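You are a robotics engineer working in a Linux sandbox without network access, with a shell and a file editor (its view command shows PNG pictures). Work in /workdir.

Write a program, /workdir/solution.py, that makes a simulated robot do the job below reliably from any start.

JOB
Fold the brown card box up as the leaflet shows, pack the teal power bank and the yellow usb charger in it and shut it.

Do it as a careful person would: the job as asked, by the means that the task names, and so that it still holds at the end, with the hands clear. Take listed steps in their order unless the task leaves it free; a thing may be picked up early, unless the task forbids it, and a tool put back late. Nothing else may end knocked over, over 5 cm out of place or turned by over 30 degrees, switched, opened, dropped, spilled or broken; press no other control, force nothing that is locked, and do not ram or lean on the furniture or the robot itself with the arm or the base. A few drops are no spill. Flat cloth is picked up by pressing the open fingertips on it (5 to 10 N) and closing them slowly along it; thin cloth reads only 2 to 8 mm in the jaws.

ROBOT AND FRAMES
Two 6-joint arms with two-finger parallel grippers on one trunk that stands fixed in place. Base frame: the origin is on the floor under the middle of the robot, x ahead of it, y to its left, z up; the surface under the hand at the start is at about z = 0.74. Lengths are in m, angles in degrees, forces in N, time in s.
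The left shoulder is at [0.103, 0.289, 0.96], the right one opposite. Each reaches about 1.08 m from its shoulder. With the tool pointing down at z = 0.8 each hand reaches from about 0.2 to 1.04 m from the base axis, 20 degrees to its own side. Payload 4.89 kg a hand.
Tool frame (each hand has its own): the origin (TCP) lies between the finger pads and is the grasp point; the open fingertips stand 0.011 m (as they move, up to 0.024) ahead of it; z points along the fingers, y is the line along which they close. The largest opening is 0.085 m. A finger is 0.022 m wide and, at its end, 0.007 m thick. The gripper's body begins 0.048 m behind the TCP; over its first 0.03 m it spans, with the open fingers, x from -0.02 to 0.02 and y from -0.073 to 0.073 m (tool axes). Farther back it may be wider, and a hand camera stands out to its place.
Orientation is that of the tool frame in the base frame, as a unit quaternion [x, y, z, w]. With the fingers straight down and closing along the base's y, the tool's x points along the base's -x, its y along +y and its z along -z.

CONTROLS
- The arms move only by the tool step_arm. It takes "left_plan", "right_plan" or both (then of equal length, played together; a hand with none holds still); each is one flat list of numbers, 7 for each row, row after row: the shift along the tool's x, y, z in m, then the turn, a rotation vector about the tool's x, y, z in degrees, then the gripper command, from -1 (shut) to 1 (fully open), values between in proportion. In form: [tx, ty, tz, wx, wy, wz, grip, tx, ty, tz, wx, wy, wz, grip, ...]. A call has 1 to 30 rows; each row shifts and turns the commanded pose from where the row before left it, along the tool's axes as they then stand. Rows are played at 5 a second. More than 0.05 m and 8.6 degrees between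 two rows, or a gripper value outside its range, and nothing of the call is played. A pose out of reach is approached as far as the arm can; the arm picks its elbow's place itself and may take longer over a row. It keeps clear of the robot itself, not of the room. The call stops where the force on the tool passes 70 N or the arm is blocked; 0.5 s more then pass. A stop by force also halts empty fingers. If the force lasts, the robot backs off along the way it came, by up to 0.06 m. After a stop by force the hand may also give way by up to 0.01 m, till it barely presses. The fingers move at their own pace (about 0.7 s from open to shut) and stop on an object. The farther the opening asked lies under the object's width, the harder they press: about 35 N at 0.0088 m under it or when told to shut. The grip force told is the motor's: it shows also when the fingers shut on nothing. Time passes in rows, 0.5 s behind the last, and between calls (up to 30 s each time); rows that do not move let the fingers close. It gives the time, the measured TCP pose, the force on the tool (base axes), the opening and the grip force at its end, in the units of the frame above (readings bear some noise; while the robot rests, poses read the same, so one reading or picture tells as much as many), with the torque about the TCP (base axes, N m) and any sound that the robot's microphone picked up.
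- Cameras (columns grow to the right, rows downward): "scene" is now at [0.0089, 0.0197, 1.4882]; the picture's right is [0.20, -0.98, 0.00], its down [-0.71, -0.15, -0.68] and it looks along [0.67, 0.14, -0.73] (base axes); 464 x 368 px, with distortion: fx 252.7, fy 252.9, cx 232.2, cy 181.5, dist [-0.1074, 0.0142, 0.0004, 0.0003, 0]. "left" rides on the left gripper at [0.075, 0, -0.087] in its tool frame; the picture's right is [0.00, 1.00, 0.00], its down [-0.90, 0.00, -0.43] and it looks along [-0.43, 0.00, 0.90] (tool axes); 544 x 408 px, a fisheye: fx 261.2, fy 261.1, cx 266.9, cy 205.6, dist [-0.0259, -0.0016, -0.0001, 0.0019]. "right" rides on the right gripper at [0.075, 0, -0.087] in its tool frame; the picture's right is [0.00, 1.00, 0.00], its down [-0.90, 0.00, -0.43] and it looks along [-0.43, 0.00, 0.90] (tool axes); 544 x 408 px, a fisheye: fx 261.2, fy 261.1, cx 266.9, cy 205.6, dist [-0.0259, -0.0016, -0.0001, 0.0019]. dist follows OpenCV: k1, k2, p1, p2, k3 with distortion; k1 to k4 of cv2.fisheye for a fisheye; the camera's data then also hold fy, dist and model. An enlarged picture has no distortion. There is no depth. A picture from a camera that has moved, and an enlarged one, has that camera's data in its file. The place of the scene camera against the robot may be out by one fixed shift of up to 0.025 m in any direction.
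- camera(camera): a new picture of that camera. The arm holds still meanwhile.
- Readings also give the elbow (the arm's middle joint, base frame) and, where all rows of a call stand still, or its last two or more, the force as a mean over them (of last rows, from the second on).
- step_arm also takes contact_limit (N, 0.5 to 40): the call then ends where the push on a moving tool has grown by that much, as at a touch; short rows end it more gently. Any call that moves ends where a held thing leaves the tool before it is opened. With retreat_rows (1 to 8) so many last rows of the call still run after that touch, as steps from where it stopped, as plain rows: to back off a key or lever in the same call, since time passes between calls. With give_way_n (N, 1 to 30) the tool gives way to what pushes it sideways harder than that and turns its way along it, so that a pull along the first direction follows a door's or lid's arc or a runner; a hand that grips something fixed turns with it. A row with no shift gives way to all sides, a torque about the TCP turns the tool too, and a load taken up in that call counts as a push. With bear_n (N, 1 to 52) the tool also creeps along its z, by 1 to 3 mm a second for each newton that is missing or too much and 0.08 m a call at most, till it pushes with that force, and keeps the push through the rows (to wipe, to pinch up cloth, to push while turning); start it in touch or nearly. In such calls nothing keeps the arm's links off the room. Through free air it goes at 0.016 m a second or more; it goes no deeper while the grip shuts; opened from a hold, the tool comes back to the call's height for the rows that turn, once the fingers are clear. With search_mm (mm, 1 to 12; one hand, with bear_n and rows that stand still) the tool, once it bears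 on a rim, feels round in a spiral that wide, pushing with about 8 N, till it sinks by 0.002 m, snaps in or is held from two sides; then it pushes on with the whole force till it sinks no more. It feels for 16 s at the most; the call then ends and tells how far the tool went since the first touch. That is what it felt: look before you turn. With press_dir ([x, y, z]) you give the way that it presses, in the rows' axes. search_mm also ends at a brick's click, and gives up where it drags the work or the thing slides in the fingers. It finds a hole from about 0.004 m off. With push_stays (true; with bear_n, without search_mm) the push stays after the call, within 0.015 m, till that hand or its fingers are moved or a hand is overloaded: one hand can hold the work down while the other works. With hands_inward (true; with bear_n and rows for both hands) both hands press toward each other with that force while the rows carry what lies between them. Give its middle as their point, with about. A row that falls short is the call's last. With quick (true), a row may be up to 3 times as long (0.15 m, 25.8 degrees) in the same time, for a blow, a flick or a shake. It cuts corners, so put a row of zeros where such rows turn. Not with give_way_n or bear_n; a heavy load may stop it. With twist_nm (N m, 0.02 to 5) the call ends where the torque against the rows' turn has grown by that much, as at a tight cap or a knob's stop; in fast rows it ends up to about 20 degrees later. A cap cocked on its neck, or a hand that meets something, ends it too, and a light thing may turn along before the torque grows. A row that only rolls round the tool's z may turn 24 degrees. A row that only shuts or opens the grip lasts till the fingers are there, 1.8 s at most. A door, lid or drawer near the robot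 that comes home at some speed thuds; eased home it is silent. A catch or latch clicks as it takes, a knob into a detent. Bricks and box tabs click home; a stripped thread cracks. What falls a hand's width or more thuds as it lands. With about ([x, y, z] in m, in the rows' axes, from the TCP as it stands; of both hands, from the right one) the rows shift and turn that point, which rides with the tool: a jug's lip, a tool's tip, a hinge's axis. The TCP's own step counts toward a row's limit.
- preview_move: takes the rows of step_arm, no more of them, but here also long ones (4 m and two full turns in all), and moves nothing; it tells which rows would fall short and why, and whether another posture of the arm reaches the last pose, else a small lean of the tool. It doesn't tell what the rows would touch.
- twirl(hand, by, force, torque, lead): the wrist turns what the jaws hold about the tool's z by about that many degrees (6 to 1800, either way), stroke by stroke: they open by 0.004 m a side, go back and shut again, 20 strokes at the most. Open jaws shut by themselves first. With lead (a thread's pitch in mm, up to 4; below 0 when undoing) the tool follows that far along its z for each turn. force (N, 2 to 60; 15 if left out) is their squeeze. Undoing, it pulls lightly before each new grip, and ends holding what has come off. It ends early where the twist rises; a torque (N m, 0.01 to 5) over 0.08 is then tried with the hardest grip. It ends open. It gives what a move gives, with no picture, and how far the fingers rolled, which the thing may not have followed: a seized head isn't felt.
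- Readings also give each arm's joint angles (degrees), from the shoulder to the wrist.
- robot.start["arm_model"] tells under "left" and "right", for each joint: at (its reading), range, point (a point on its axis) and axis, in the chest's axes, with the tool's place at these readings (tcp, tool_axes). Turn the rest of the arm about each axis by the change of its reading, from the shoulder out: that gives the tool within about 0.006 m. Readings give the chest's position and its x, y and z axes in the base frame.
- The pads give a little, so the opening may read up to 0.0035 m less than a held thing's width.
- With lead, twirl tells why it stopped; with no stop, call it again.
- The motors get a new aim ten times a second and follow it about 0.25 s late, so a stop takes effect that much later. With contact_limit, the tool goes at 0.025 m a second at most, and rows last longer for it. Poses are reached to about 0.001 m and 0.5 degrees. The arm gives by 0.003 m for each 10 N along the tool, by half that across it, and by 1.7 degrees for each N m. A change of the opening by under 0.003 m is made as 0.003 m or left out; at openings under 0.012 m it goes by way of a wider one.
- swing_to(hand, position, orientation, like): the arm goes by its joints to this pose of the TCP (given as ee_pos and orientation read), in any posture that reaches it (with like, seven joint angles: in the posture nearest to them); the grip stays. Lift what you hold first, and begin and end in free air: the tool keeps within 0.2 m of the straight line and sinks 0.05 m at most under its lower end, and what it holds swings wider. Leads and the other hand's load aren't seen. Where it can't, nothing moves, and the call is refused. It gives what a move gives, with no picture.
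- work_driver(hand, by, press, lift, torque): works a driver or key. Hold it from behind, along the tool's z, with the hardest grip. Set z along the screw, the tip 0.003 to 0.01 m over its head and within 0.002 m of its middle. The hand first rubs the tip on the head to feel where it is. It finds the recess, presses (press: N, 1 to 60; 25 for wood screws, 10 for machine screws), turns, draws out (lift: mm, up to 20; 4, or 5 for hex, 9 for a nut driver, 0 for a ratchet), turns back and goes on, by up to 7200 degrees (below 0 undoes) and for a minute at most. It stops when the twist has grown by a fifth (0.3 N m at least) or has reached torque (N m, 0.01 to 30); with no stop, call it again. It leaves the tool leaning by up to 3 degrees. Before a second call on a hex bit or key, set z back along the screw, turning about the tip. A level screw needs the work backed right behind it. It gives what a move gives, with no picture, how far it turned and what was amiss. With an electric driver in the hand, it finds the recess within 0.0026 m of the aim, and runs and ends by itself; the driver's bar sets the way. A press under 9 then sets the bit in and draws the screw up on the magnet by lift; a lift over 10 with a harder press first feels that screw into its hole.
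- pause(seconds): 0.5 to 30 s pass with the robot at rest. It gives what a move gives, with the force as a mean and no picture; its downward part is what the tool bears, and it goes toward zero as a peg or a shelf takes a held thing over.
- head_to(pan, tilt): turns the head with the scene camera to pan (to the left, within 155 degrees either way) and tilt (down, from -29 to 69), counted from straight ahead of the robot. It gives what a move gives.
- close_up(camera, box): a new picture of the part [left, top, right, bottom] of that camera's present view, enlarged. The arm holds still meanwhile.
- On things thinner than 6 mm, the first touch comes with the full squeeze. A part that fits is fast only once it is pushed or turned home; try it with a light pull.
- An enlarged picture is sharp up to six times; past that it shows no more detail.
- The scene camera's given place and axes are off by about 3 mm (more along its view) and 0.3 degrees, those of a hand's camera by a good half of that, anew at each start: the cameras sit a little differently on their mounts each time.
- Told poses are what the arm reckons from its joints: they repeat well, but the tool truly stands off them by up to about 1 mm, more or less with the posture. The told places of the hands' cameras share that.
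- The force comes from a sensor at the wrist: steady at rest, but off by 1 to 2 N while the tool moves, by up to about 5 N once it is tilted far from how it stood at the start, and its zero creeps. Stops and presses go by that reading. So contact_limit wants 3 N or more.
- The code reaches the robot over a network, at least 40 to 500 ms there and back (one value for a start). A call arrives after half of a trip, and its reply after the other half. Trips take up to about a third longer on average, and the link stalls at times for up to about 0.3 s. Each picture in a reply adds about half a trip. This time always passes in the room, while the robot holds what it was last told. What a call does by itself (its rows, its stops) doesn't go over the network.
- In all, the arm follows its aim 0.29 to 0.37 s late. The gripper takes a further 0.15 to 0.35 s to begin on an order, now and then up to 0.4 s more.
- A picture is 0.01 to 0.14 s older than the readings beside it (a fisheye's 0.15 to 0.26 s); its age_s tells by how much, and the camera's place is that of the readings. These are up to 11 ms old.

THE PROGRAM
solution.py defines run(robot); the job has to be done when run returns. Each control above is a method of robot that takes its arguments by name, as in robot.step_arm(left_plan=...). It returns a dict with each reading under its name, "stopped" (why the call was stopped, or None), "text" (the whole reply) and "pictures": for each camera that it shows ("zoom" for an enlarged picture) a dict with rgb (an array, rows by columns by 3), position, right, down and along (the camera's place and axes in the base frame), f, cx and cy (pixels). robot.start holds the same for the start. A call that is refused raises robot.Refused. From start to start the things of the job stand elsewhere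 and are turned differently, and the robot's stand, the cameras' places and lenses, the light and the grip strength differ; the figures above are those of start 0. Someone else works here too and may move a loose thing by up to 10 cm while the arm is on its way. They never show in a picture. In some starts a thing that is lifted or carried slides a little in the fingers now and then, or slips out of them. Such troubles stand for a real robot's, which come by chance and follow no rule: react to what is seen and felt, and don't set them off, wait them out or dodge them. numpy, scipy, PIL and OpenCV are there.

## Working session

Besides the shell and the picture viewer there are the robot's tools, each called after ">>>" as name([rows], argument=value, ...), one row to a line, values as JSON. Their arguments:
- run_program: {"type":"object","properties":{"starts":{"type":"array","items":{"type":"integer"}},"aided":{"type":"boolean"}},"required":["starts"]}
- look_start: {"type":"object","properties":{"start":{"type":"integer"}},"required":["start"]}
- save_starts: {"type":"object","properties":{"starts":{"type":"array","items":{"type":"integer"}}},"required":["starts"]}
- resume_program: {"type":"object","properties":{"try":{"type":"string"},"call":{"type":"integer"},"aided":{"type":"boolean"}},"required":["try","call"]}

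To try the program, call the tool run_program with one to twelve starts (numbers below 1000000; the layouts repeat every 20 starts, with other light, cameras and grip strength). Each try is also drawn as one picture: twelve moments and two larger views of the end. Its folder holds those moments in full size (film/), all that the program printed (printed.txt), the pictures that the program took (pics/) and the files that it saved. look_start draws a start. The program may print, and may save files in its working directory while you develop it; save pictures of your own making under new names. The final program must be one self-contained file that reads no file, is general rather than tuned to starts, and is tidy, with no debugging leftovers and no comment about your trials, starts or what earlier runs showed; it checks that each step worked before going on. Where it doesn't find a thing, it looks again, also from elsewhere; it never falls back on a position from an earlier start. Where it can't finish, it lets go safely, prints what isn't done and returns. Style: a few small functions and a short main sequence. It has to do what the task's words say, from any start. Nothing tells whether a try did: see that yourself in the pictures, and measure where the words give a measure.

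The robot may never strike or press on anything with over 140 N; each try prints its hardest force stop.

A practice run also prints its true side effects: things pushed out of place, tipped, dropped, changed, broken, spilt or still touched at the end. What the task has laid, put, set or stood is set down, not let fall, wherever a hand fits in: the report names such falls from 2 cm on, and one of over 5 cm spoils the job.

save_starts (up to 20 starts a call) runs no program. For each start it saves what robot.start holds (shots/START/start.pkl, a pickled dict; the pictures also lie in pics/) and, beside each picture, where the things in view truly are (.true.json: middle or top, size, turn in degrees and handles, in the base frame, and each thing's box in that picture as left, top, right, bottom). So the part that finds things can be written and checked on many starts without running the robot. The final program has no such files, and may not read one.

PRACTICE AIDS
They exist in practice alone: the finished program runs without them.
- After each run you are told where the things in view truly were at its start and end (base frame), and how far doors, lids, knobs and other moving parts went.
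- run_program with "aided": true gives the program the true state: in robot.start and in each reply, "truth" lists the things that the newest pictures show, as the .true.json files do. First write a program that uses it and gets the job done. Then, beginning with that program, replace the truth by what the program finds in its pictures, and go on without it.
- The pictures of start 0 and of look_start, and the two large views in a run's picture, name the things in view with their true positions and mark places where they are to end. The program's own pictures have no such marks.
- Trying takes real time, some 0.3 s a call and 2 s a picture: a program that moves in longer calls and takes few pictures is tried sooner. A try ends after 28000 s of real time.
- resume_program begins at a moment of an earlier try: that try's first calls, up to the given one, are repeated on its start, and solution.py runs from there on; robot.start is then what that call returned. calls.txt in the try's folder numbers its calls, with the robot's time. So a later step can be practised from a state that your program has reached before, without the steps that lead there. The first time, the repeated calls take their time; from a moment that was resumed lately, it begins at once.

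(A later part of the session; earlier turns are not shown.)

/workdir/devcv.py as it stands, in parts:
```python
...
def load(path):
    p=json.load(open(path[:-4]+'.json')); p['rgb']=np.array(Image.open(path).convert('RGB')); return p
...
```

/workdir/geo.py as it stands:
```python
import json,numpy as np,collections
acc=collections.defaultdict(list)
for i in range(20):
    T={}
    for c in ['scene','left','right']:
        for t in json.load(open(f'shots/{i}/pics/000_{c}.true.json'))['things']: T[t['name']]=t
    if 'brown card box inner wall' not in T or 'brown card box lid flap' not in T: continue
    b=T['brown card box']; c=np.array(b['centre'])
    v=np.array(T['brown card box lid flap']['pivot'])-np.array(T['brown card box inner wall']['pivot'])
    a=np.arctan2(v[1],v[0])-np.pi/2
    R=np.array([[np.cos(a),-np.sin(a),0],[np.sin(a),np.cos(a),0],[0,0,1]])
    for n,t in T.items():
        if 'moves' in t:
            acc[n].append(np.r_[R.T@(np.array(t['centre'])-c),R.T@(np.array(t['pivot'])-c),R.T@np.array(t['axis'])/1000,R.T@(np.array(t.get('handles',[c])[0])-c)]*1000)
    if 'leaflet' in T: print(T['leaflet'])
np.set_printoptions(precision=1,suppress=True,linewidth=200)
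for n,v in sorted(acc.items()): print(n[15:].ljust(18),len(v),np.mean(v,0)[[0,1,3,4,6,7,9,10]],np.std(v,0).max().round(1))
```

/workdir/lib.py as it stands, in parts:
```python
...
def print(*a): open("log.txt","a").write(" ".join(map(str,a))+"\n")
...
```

```bash
mkdir -p /workdir/src /workdir/old; cd /workdir; mv e[0-9]*.py geo.py steps_v*.py old/; cp lib.py steps.py old/; cat > src/a_base.py <<'E'
"""Fold the card box as its leaflet shows, pack the power bank and the charger, and shut it.

Flat panels are lifted from below where they overhang the table's near edge, and are bent past
their final angle because the card springs back. Lengths are in mm and angles in degrees.
"""
import re
from collections import namedtuple

import cv2
import numpy as np
from scipy.optimize import minimize
from scipy.spatial.transform import Rotation

TABLE = 740.0
UP = np.array([0.0, 0.0, 1.0])
HANDS = ("left", "right")
OUTWARD = {"left": 1, "right": -1}
UPRIGHT = np.zeros(3)


class Setback(Exception):
    """A step did not go as it should."""


def require(condition, problem):
    if not condition:
        raise Setback(problem)


def sin(angle):
    return np.sin(np.radians(angle))


def cos(angle):
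    return np.cos(np.radians(angle))


def wrap(angle):
    return (angle + 180) % 360 - 180


def heading(angle):
    return np.array([cos(angle), sin(angle), 0.0])


def spin(vector):
    return Rotation.from_rotvec(vector, degrees=True).as_matrix()


# ---------------------------------------------------------------- shapes

def mirrored(*half):
    return [*half, *[(-x, y) for x, y in reversed(half)]]


def blank_panels():
    """name: (parent, point on the crease, direction away from it, outline); y points to the lid."""
    panels = {
        "base": (None, (0, 0), (0, 0), mirrored((96.5, -64.1), (96.5, 64.1))),
        "front": ("base", (0, -64.1), (0, -1), mirrored((98, -64.1), (98, -109.1))),
        "top": ("front", (0, -109.1), (0, -1), mirrored((93, -109.1), (93, -116))),
        "inner": ("top", (0, -116), (0, -1), mirrored((92, -116), (91, -158), (71, -159.5))),
        "back": ("base", (0, 64.1), (0, 1), mirrored((96.2, 64.1), (96.2, 109.1))),
        "lid": ("back", (0, 109.1), (0, 1), mirrored((92.3, 109.1), (92.3, 227.1))),
        "flap": ("lid", (0, 227.1), (0, 1), mirrored((87, 227.1), (75.7, 263.6))),
    }
    side = [(96.5, -61), (141, -61), (141, 61), (96.5, 61)]
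    front_ear = [(99.3, -60.7), (139.2, -60.7), (139.2, -97), (129, -118), (99.3, -118)]
    back_ear = [(99.3, 60.7), (139.2, 60.7), (139.2, 92), (129, 113.3), (99.3, 113.3)]
    wing = [(92, 116), (100, 118.6), (109, 125), (117.5, 135.4), (128, 156), (128, 206), (92, 220.6)]
    for s in (1, -1):
        for name, parent, point, out, outline in (
                ("side", "base", (96.5 * s, 0), (s, 0), side),
                ("front ear", ("side", s), (0, -60.7), (0, -1), front_ear),
                ("back ear", ("side", s), (0, 60.7), (0, 1), back_ear),
                ("wing", "lid", (92 * s, 0), (s, 0), wing)):
            panels[name, s] = (parent, point, out, [(x * s, y) for x, y in outline])
    return panels


PANELS = blank_panels()
Item = namedtuple("Item", "name colour size slot across")
ITEMS = (Item("power bank", (-0.50, 0.12, 0.16), (98, 44, 22), -31, True),
         Item("charger", (0.36, -0.95, 0.30), (43, 33, 22), 55, False))


def slab(outline, height):
    return np.array([(x, y, z) for x, y in outline for z in (0, height)], float)


def card_solids(folds):
    """The corners of each panel in the box's own frame, with the creases bent by `folds`."""
    frames, solids = {None: (np.eye(3), np.zeros(3))}, []
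    for name, (parent, point, out, outline) in PANELS.items():
        turn, shift = frames[parent]
        bend, pivot = spin(np.cross([*out, 0], UP) * folds.get(name, 0)), np.array([*point, 1.5])
        frames[name] = turn, shift = turn @ bend, shift + turn @ (pivot - bend @ pivot)
        solids.append(slab(outline, 3) @ turn.T + shift)
    return solids


def item_solids(size):
    x, y = size[0] / 2, size[1] / 2
    return [slab(mirrored((x - 3, -y), (x, 3 - y), (x, y - 3), (x - 3, y)), size[2] - 1)]


def placed(solids, x, y, yaw, z=TABLE):
    turn = spin(UP * yaw).T
    return [corners @ turn + (x, y, z) for corners in solids]


class Box:
    """Where the box lies. U points across it toward the robot, V along it toward the lid."""

    def __init__(self, x, y, yaw):
        self.pose = np.array([x, y, wrap(yaw)])
        self.centre, self.yaw = np.array([x, y, TABLE]), wrap(yaw)
        self.near = 1 if cos(yaw) < 0 else -1
        self.U, self.V = heading(yaw) * self.near, heading(yaw + 90)
        self.front_hand, self.lid_hand = HANDS if self.V[1] < 0 else HANDS[::-1]

    def at(self, u, v, z=0):
        return self.centre + u * self.U + v * self.V + z * UP

    def offset(self, other):
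        """How far the other pose is off, at the worse of the box's two ends."""
        return max(np.linalg.norm(self.at(0, v) - other.at(0, v)) for v in (-100, 200))


# ---------------------------------------------------------------- arms
# A hand pose is [fingertip x, y, z, lean x, lean y, camera bearing, opening]. The lean is the
# tilt of the wrist away from upright; bearing 0 is toward the robot, 90 to the arm's own side.

def attitude(hand, lean, bearing):
    x = np.array([-cos(bearing), OUTWARD[hand] * sin(bearing), 0])
    return spin([-lean[1], lean[0], 0]) @ np.column_stack([x, np.cross(x, UP), -UP])


def bearing_of(hand, direction):
    return (np.degrees(np.arctan2(OUTWARD[hand] * direction[1], -direction[0])) + 135) % 360 - 135


def tip_length(opening):
    """How far the fingertips stand ahead of the TCP."""
    return np.sqrt(57.5 ** 2 - (opening / 2 - 5.7) ** 2) - 33.6


def pose(hand, point, lean, camera, opening=0, edge=0):
    """The fingertips at `point`: their middle, or with edge = 1 or -1 their edge toward or away
    from the camera. `camera` is the camera's bearing or direction."""
    bearing = camera if np.isscalar(camera) else bearing_of(hand, camera)
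    return np.r_[point - attitude(hand, lean, bearing)[:, 0] * 11 * edge, lean[:2], bearing, opening]


def changed(base, shift=0, height=None, opening=None):
    new = base.copy()
    new[:3] += shift
    if height is not None:
        new[2] = TABLE + height
    if opening is not None:
        new[6] = opening
    return new


class Arms:
    """Turns hand poses into rows of step_arm and keeps the latest readings."""

    def __init__(self, robot):
        self.robot, self.aim, self.tool, self.clicks = robot, {}, {}, 0
        self.wait(0.5)
        for hand in HANDS:
            self.adopt(hand, self.width(hand))

    def wait(self, seconds):
        self.reading = self.robot.pause(seconds=seconds)
        self.clicks += self.reading["text"].count("click")

    def width(self, hand):
        return self.reading[hand + "_grip_width"] * 1000

    def force(self, hand):
        return np.array(self.reading[hand + "_wrist_force"])

    def adopt(self, hand, opening):
        """Go on from the measured pose."""
        place = np.array(self.reading[hand + "_ee_pos"]) * 1000
        axes = Rotation.from_quat(self.reading[hand + "_orientation"]).as_matrix()
        level = np.hypot(*axes[:2, 2]) + 1e-9
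        lean = -axes[:2, 2] / level * np.degrees(np.arctan2(level, -axes[2, 2]))
        bearing = bearing_of(hand, spin([lean[1], -lean[0], 0]) @ axes[:, 0])
        self.tool[hand] = place, axes
        self.aim[hand] = np.r_[place + axes[:, 2] * tip_length(opening), lean, bearing, opening]

    def path(self, hand, poses, step, turn):
        path = [self.aim[hand]]
        for goal in poses:
            gap = goal - path[-1]
            rows = np.linalg.norm(gap[:3]) / step, (np.hypot(*gap[3:5]) + abs(gap[5])) / turn, abs(gap[6]) / 25
            path += list(np.linspace(path[-1], goal, int(np.ceil(max(1, *rows))) + 1)[1:])
        return path[1:]

    def rows(self, hand, path):
        rows = []
        for aim in path:
            (place, axes), new_axes = self.tool[hand], attitude(hand, aim[3:5], aim[5])
            new_place = aim[:3] - new_axes[:, 2] * tip_length(aim[6])
            rows += [*(axes.T @ (new_place - place) / 1000),
                     *Rotation.from_matrix(axes.T @ new_axes).as_rotvec(degrees=True),
                     np.clip(aim[6] / 42.5 - 1, -1, 1)]
            self.tool[hand], self.aim[hand] = (new_place, new_axes), aim
        return [round(float(value), 6) for value in rows]

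    def move(self, plans, step=35, turn=8, limit=None):
        """Play the hands' poses together. With a force `limit`, tell whether a touch ended it."""
        paths = {hand: self.path(hand, poses, step, turn) for hand, poses in plans.items()}
        length, done = max(map(len, paths.values())), 0
        while done < length:
            order = {hand + "_plan": self.rows(hand, (path + path[-1:] * (length - len(path)))[done:done + 30])
                     for hand, path in paths.items()}
            self.reading = self.robot.step_arm(**order, **({"contact_limit": limit} if limit else {}))
            self.clicks += self.reading["text"].count("click")
            stop = self.reading["stopped"]
            if not stop:
                done += 30
                continue
            for hand in paths:
                self.adopt(hand, self.aim[hand][6])
            if "held thing left" not in stop:
                require(limit, f"the arm was stopped ({stop})")
                return True
            done += max(1, int(re.search(r"row (\d+)", self.reading["text"]).group(1)) - 1)
        return False

    def go(self, hand, *poses, **options):
        return self.move({hand: poses}, **options)

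    def here(self, hand, shift=0, height=None, opening=None):
        return changed(self.aim[hand], shift, height, opening)

    def travel(self, goals, height=110):
        """Up to a clear height, across, and down to the goals."""
        self.move({hand: [self.here(hand, height=max(height, self.aim[hand][2] - TABLE)),
                          changed(goal, height=max(height, goal[2] - TABLE)), goal]
                   for hand, goal in goals.items()})

    def set_jaws(self, hand, opening):
        self.go(hand, *[self.here(hand, opening=opening)] * 4)
        return self.width(hand)

    def rest(self, *hands, height=180):
        self.travel({hand: pose(hand, np.array([450, 340 * OUTWARD[hand], TABLE + 180]), UPRIGHT, 0)
                     for hand in hands}, height)

    def picture_from(self, hand, point, height, bearing=0, clear=110):
        """A picture with the hand's camera this far above a point of the table."""
        toward_fingers = -attitude(hand, UPRIGHT, bearing)[:, 0]
        lean = toward_fingers * 8
        tip = point + UP * height + attitude(hand, lean, bearing) @ (-75, 0, 87 + tip_length(0))
        self.travel({hand: pose(hand, tip, lean, bearing)}, clear)
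        return self.picture(hand)

    def picture(self, camera):
        if camera in HANDS:
            self.wait(0.5)
        return self.robot.camera(camera=camera)["pictures"][camera]

E
cat > src/b_vision.py <<'E'

# ---------------------------------------------------------------- seeing
# A colour is (log red/green, log blue/green) relative to the table top, and a tolerance.
CARD = (0.35, -0.17, 0.085)
GREY = (0.17, 0.11, 0.08)


def project(picture, points):
    """The pixels at which a camera sees points that are given relative to it."""
    x, y, z = (points @ np.array(picture[axis], np.float32) for axis in ("right", "down", "along"))
    k, radius = picture.get("dist"), np.hypot(x, y) + 1e-6
    if picture.get("model") == "fisheye":
        angle = np.arctan2(radius, z)
        scale = angle * np.polyval([k[3], k[2], k[1], k[0], 1], angle ** 2) / radius
    else:
        scale = 1 / np.maximum(z, 1)
        if k:
            scale = scale * np.polyval([k[4], k[1], k[0], 1], (radius * scale) ** 2)
    return picture["cx"] + picture["f"] * x * scale, picture["cy"] + picture.get("fy", picture["f"]) * y * scale


def climb(score, start, steps):
    """The values near `start` that give the best score."""
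    best = np.array(start, float)
    for size in (1, 0.25):
        simplex = np.vstack([np.zeros(len(best)), np.eye(len(best)) * size])
        found = minimize(lambda x: -score(best + x * steps), simplex[0], method="Nelder-Mead",
                         options={"initial_simplex": simplex, "xatol": 0.008, "fatol": 1e9})
        best = best + found.x * steps
    return best


class View:
    """A picture laid out on the table top, where the outlines of shapes are matched to colours."""

    def __init__(self, picture, centre, half, pitch, fix=(0, 0, 0, 0), askew=31):
        self.eye = np.array(picture["position"]) * 1000 + fix[:3]
        self.centre, self.pitch, self.count = np.array([*centre[:2], TABLE]), pitch, int(2 * half / pitch)
        self.axes = spin(UP * askew)[:, :2]  # keeps the box's edges off the pixel rows
        line = (np.arange(self.count) - self.count / 2) * pitch
        self.points = (self.centre + np.stack(np.meshgrid(line, line), -1) @ self.axes.T).astype(np.float32)
        column, row = project(picture, ((self.points - self.eye) @ spin(UP * fix[3])).astype(np.float32))
        rgb = cv2.GaussianBlur(picture["rgb"].astype(np.float32), (0, 0), 0.8)
        rgb = cv2.remap(rgb, column.astype(np.float32), row.astype(np.float32), cv2.INTER_LINEAR)
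        tint = np.log(rgb[..., ::2] + 4) - np.log(rgb[..., 1:2] + 4)
        sample, light = tint[::6, ::6].reshape(-1, 2), rgb[::6, ::6, 1].ravel()
        usable = (light > 35) & (sample[:, 1] - sample[:, 0] < 0.33)
        require(usable.sum() > 50, "the table is not in view")
        green = usable & (sample[:, 0] < np.percentile(sample[usable, 0], 8) + 0.08)
        self.tint = tint - np.median(sample[green], axis=0)
        self.lit = rgb.max(-1) > 0.33 * np.median(light[green])

    def blend(self, colour):
        """Per pixel: from -1 (table) to 1 (this colour), and how surely it is one of the two."""
        direction = np.array(colour[:2], np.float32)
        share = self.tint @ direction / (direction @ direction)
        aside = np.linalg.norm(self.tint - np.maximum(share, -0.2)[..., None] * direction, axis=-1)
        return np.clip(4 * share - 2, -1, 1), np.clip(2.5 - 2 * aside / colour[2], 0, 1) * self.lit

    def card_map(self, edge):
        """1 on the card, -1 on the table or the floor, 0 on whatever may hide them."""
        value, sure = self.blend(CARD)
        return value * sure - (1 - sure) * (self.lit & (self.points[..., 0] < edge))

    def item_map(self, item):
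        value, sure = self.blend(item.colour)
        return value * sure - (1 - sure) * self.lit

    def table_map(self):
        value, sure = self.blend(GREY)
        return -value * sure

    def cover(self, solids):
        mask = np.zeros((self.count, self.count), np.uint8)
        for corners in solids:
            rays = corners - self.eye
            ground = self.eye + rays * (TABLE - self.eye[2]) / rays[:, 2:]
            pixels = (ground - self.centre) @ self.axes / self.pitch + self.count / 2
            cv2.fillConvexPoly(mask, cv2.convexHull(np.round(pixels * 16).astype(np.int32)), 1, shift=4)
        return mask

    def score(self, values, solids):
        mask = self.cover(solids)
        return cv2.mean(values, mask)[0] * cv2.countNonZero(mask) * self.pitch ** 2

    def agreement(self, values, solids):
        """The overlap of the shape and the colour, as a share of both together."""
        inside = self.cover(solids)
        around = cv2.blur(inside * 255, (int(50 / self.pitch),) * 2) > 0
        both = np.sum((values > 0.5) & (inside > 0))
        either = np.sum((values > 0.5) & around) + np.sum((values < -0.5) & (inside > 0))
        return both / max(either, 0.3 * np.sum(inside), 1)

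    def blob(self, values, least):
        """The middle and the long direction of the largest patch, if it has `least` square mm."""
        mask = cv2.morphologyEx((values > 0).astype(np.uint8), cv2.MORPH_CLOSE, np.ones((3, 3)))
        count, labels, stats, _ = cv2.connectedComponentsWithStats(mask)
        areas = stats[1:, cv2.CC_STAT_AREA] * self.pitch ** 2
        if count < 2 or areas.max() < least:
            return None
        points = self.points[labels == 1 + areas.argmax()][:, :2].astype(float)
        long = np.linalg.eigh(np.cov(points.T))[1][:, 1]
        return np.r_[points.mean(0), np.degrees(np.arctan2(long[1], long[0]))]

    def fit(self, values, solids, starts, steps=(12, 12, 4), z=TABLE):
        """The best x, y and yaw of a shape, searched from each of the starts."""
        def score(guess):
            return self.score(values, placed(solids, *guess, z))
        return max((climb(score, start, np.array(steps)) for start in starts), key=score)

    def fit_blank(self, values, start):
        """The flat blank's x, y and yaw, and how much higher than told the camera must be."""
        flat = card_solids({})
        return climb(lambda guess: self.score(values, placed(flat, *guess[:3], TABLE - guess[3])),
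                     [*start, 0], np.array([4, 4, 1, 8]))

    def fit_edge(self, x):
        """Where the table's near edge crosses the middle of this view."""
        values, y = self.table_map(), self.centre[1]
        top = [slab([(0, -130), (150, -130), (150, 130), (0, 130)], 0)]
        places = x + np.arange(-150, 151, 5.0) * min(self.pitch, 1)
        inside = [self.score(values, placed(top, place, y, 0)) -
                  self.score(values, placed(top, place - 150, y, 0)) for place in places]
        require(max(inside) > 4000, "the table's edge is not in view")
        start = places[np.argmax(inside)]
        return climb(lambda guess: self.score(values, placed(top, guess[0], y, guess[1])) -
                     self.score(values, placed(top, guess[0], y, guess[1] + 180)), [start, 0], np.array([4, 2]))[0]

E
cat > /tmp/t1.py <<'E'
import sys,json,glob,time,pickle
exec(open('/workdir/src/a_base.py').read()+open('/workdir/src/b_vision.py').read())
np.set_printoptions(precision=1,suppress=True)
XE=[424,448,430,312,324,492,386,284,276,430,420,316,336,384,330,324,376,324,336,386]
for s in range(20):
    T={}
    for f in glob.glob(f'shots/{s}/pics/*.true.json'):
        d=json.load(open(f)); d=d if isinstance(d,list) else d.get('things',d)
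        for t in d: T[t['name']]=t
    tr=lambda n: np.r_[np.array(T[n]['centre'][:2])*1000,T[n]['yaw']]
    P=pickle.load(open(f'shots/{s}/start.pkl','rb'))['pictures']; t0=time.time()
    v=View(P['scene'],(600,0),620,2.5); cm=v.card_map(0); b=v.blob(cm,30000)
    starts=[np.r_[b[:2]-heading(b[2]+f)[:2]*42,b[2]+f-90] for f in (0,180)]
    q=v.fit(cm,card_solids({}),starts); o=f"{s:2d} box {q-tr('brown card box')} {v.agreement(cm,placed(card_solids({}),*q)):.2f} edge {v.fit_edge(400)-XE[s]:.0f}"
    for it,n in zip(ITEMS,('teal power bank','yellow usb charger')):
        b=v.blob(v.item_map(it),500); o+=f" | {b[:2]-tr(n)[:2] if b is not None else None}"
        for h in HANDS:
            if h!=('left' if it is ITEMS[0] else 'right'): continue
            w=View(P[h],tr(n),160,0.7); m=w.item_map(it); b=w.blob(m,500)
            if b is None: continue
            q=w.fit(m,item_solids(it.size),[b,b+[0,0,90]],(5,5,10)); e=q-tr(n); e[2]=wrap(2*e[2])/2
            z=climb(lambda g:w.score(m,placed(item_solids((g[3],g[4],22)),*g[:3])),[*q,*it.size[:2]],np.array([2,2,2,2,2]))
            o+=f" {e[:2]@spin(UP*tr(n)[2])[:2,:2]} {e[2]:.0f} {w.agreement(m,placed(item_solids(it.size),*q)):.2f} {z[3:]}"
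    print(o,f"{time.time()-t0:.1f}s")
E
python3 /tmp/t1.py
```

```text
Traceback (most recent call last):
  File "/tmp/t1.py", line 12, in <module>
    v=View(P['scene'],(600,0),620,2.5); cm=v.card_map(0); b=v.blob(cm,30000)
  File "<string>", line 308, in __init__
  File "<string>", line 283, in project
ValueError: The truth value of an array with more than one element is ambiguous. Use a.any() or a.all()
```

```bash
cd /workdir; python3 - <<'E'
import pickle
P=pickle.load(open('shots/0/start.pkl','rb'))['pictures']
for c in P: print(c,{k:(type(v).__name__, v if k not in('rgb','position','right','down','along') else '') for k,v in P[c].items()})
E
cat runs/027_start2/pics/255_zoom.json; sed -i 's/        if k:$/        if k is not None:/' src/b_vision.py; python3 /tmp/t1.py
```

```text
scene {'position': ('ndarray', ''), 'right': ('ndarray', ''), 'down': ('ndarray', ''), 'along': ('ndarray', ''), 'f': ('float', 252.7), 'cx': ('float', 232.2), 'cy': ('float', 181.5), 'fy': ('float', 252.9), 'dist': ('ndarray', array([-0.1074,  0.0142,  0.0004,  0.0003,  0.    ])), 'model': ('str', 'radial'), 'age_s': ('float', 0.114), 'rgb': ('ndarray', '')}
right {'position': ('ndarray', ''), 'right': ('ndarray', ''), 'down': ('ndarray', ''), 'along': ('ndarray', ''), 'f': ('float', 261.2), 'cx': ('float', 266.9), 'cy': ('float', 205.6), 'fy': ('float', 261.1), 'dist': ('ndarray', array([-0.0259, -0.0016, -0.0001,  0.0019])), 'model': ('str', 'fisheye'), 'age_s': ('float', 0.167), 'rgb': ('ndarray', '')}
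left {'position': ('ndarray', ''), 'right': ('ndarray', ''), 'down': ('ndarray', ''), 'along': ('ndarray', ''), 'f': ('float', 261.2), 'cx': ('float', 266.9), 'cy': ('float', 205.6), 'fy': ('float', 261.1), 'dist': ('ndarray', array([-0.0259, -0.0016, -0.0001,  0.0019])), 'model': ('str', 'fisheye'), 'age_s': ('float', 0.232), 'rgb': ('ndarray', '')}
{"position": [0.0033, 0.0061, 1.4786], "right": [0.0678, -0.9977, 0.0], "down": [-0.7942, -0.0539, -0.6053], "along": [0.6039, 0.041, -0.796], "f": 993.2, "cx": 237.1, "cy": 218.1, "age_s": 0.1} 0 box [ 2.6 -5.6 -0.6] 1.00 edge -14 | [11.3  5.2] [0.1 0.5] -1 0.49 [94.9 40. ] | [12.8 -4.5] [ 7.7 -1. ] 1 0.94 [43.1 28.8] 0.3s
 1 box [30.6  7.   0.7] 0.99 edge -15 | [34.2 19.9] [ 1.4 -0.5] 1 0.85 [96.8 40.9] | [ 43.5 -15.5] [7.4 0.3] 5 0.94 [43.6 28.9] 0.3s
 2 box [17.4  9.4  0.2] 0.99 edge -6 | [27.7 18.9] [ 1.2 -0.1] -0 0.71 [96.1 41.7] | [33.   1.5] [9.2 1.4] -0 0.98 [42.3 30.4] 0.3s
 3 box [ -8.1   4.6 360.7] 1.00 edge -7 | [ 0.5 13.6] [1.6 1. ] 1 0.83 [96.1 39.4] | [10.9 -6.8] [ 8.4 -1. ] 0 1.00 [43.3 31.5] 0.3s
 4 box [  3.   -7.1 359.4] 0.99 edge -9 | [10.1  0.7] [ 1.5 -0.1] 0 0.88 [94.4 41.4] | [ 26.2 -12.1] [ 8.9 -1.6] 0 0.96 [42.  30.1] 0.3s
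 5 box [26.4 -0.   0.1] 1.00 edge -11 | [31.7  6. ] [-1.1  1. ] -2 0.82 [93.4 39.6] | [ 32.6 -17.4] [ 7.2 -0.6] -0 0.98 [42.6 30.8] 0.3s
 6 box [16.  13.3 -0.3] 1.00 edge -10 | [25.6 28.2] [-2.9 -1.2] -1 0.80 [94.7 39.4] | [14.6  5.4] [7.6 2.1] -2 0.97 [44.5 29.1] 0.3s
 7 box [ 12.2 -10.8   0.3] 1.00 edge -8 | [21.3 -0.6] [-0.1  1.1] -0 0.84 [96.2 40.1] | [ 13.9 -12.9] [9.1 1. ] 0 0.93 [40.7 30.3] 0.3s
 8 box [ 8.9 -6.7  0.4] 0.98 edge -6 | [15.4  5.9] [-4.7 -2. ] 0 0.84 [95.3 42.1] | [ 15.7 -18.2] [ 7.5 -0.4] -1 0.98 [43.2 30.6] 0.3s
 9 box [ 13.4   0.8 360. ] 1.00 edge -8 | [17.5  5.5] [3.2 3. ] 0 0.85 [92.2 42. ] | [31.6 -8.6] 0.3s
10 box [  1.6   8.4 359.9] 0.98 edge -12 | [ 8.9 20.1] [ 0.6 -0.3] 1 0.83 [95.5 42.2] | [ 19.8 -10. ] [9.3 0.3] -0 0.94 [43.6 27.6] 0.3s
11 box [-2.5 -7.1  0.1] 0.99 edge -6 | [4.2 2.4] [-0.4  0.4] -1 0.81 [94.7 38.4] | [ 13.3 -19.5] [ 7.7 -1.5] -0 1.00 [41.7 32.8] 0.3s
12 box [16.6 -2.7  0.7] 0.99 edge -8 | [28.9  8.9] [2.1 0.5] -0 0.81 [94.4 38.7] | [ 28.5 -15. ] [ 8.5 -1.1] -1 0.95 [43.1 28.8] 0.3s
13 box [ 18.9 -14.  360. ] 0.98 edge -7 | [30.  -1.2] [-0.3  1.1] -1 0.84 [94.1 40.3] | [ 36.  -36.1] [ 9.6 -2.1] 2 0.99 [43.2 31.1] 0.3s
14 box [ 15.5 -11.3  -0.9] 0.98 edge -5 | [23.9  4.9] [-1.  -0.3] 0 0.83 [95.5 38.2] | [ 36.5 -30.6] [7.6 0.4] 1 0.94 [42.3 29.6] 0.3s
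15 box [  1.3   2.3 359.4] 1.00 edge -10 | [13.2  9.1] [-3.  -0.7] 2 0.89 [99.5 41.2] | [0.7 1.1] [8.1 2.9] -0 0.97 [44.3 30. ] 0.3s
16 box [  6.9  -0.5 360.2] 0.99 edge -11 | [16.3 12.9] [1.1 0.2] -0 0.86 [93.9 40.8] | [17.1 -7.2] [8.1 2.4] -0 0.99 [42.7 31.4] 0.3s
17 box [ 9.5  7.1 -0.2] 1.00 edge -3 | [16.6 16.6] [3.1 0.7] 1 0.86 [93.7 42.6] | [25.5  5.6] [6.  0.5] -0 0.99 [44.  30.8] 0.3s
18 box [ 17.7  12.  360.6] 0.97 edge -39 | [25.8 28.4] [-0.7 -0. ] 0 0.85 [95.4 42.6] | [42.5 -2.9] [10.2 -2.6] -1 0.98 [41.1 31.1] 0.3s
19 box [24.4 -8.1 -0.4] 0.98 edge -9 | [35.5  2.9] [ 0.8 -0.9] 1 0.80 [94.5 38.1] | [ 22.7 -27.9] [8.3 2.1] 0 0.98 [43.4 30.2] 0.3s
```

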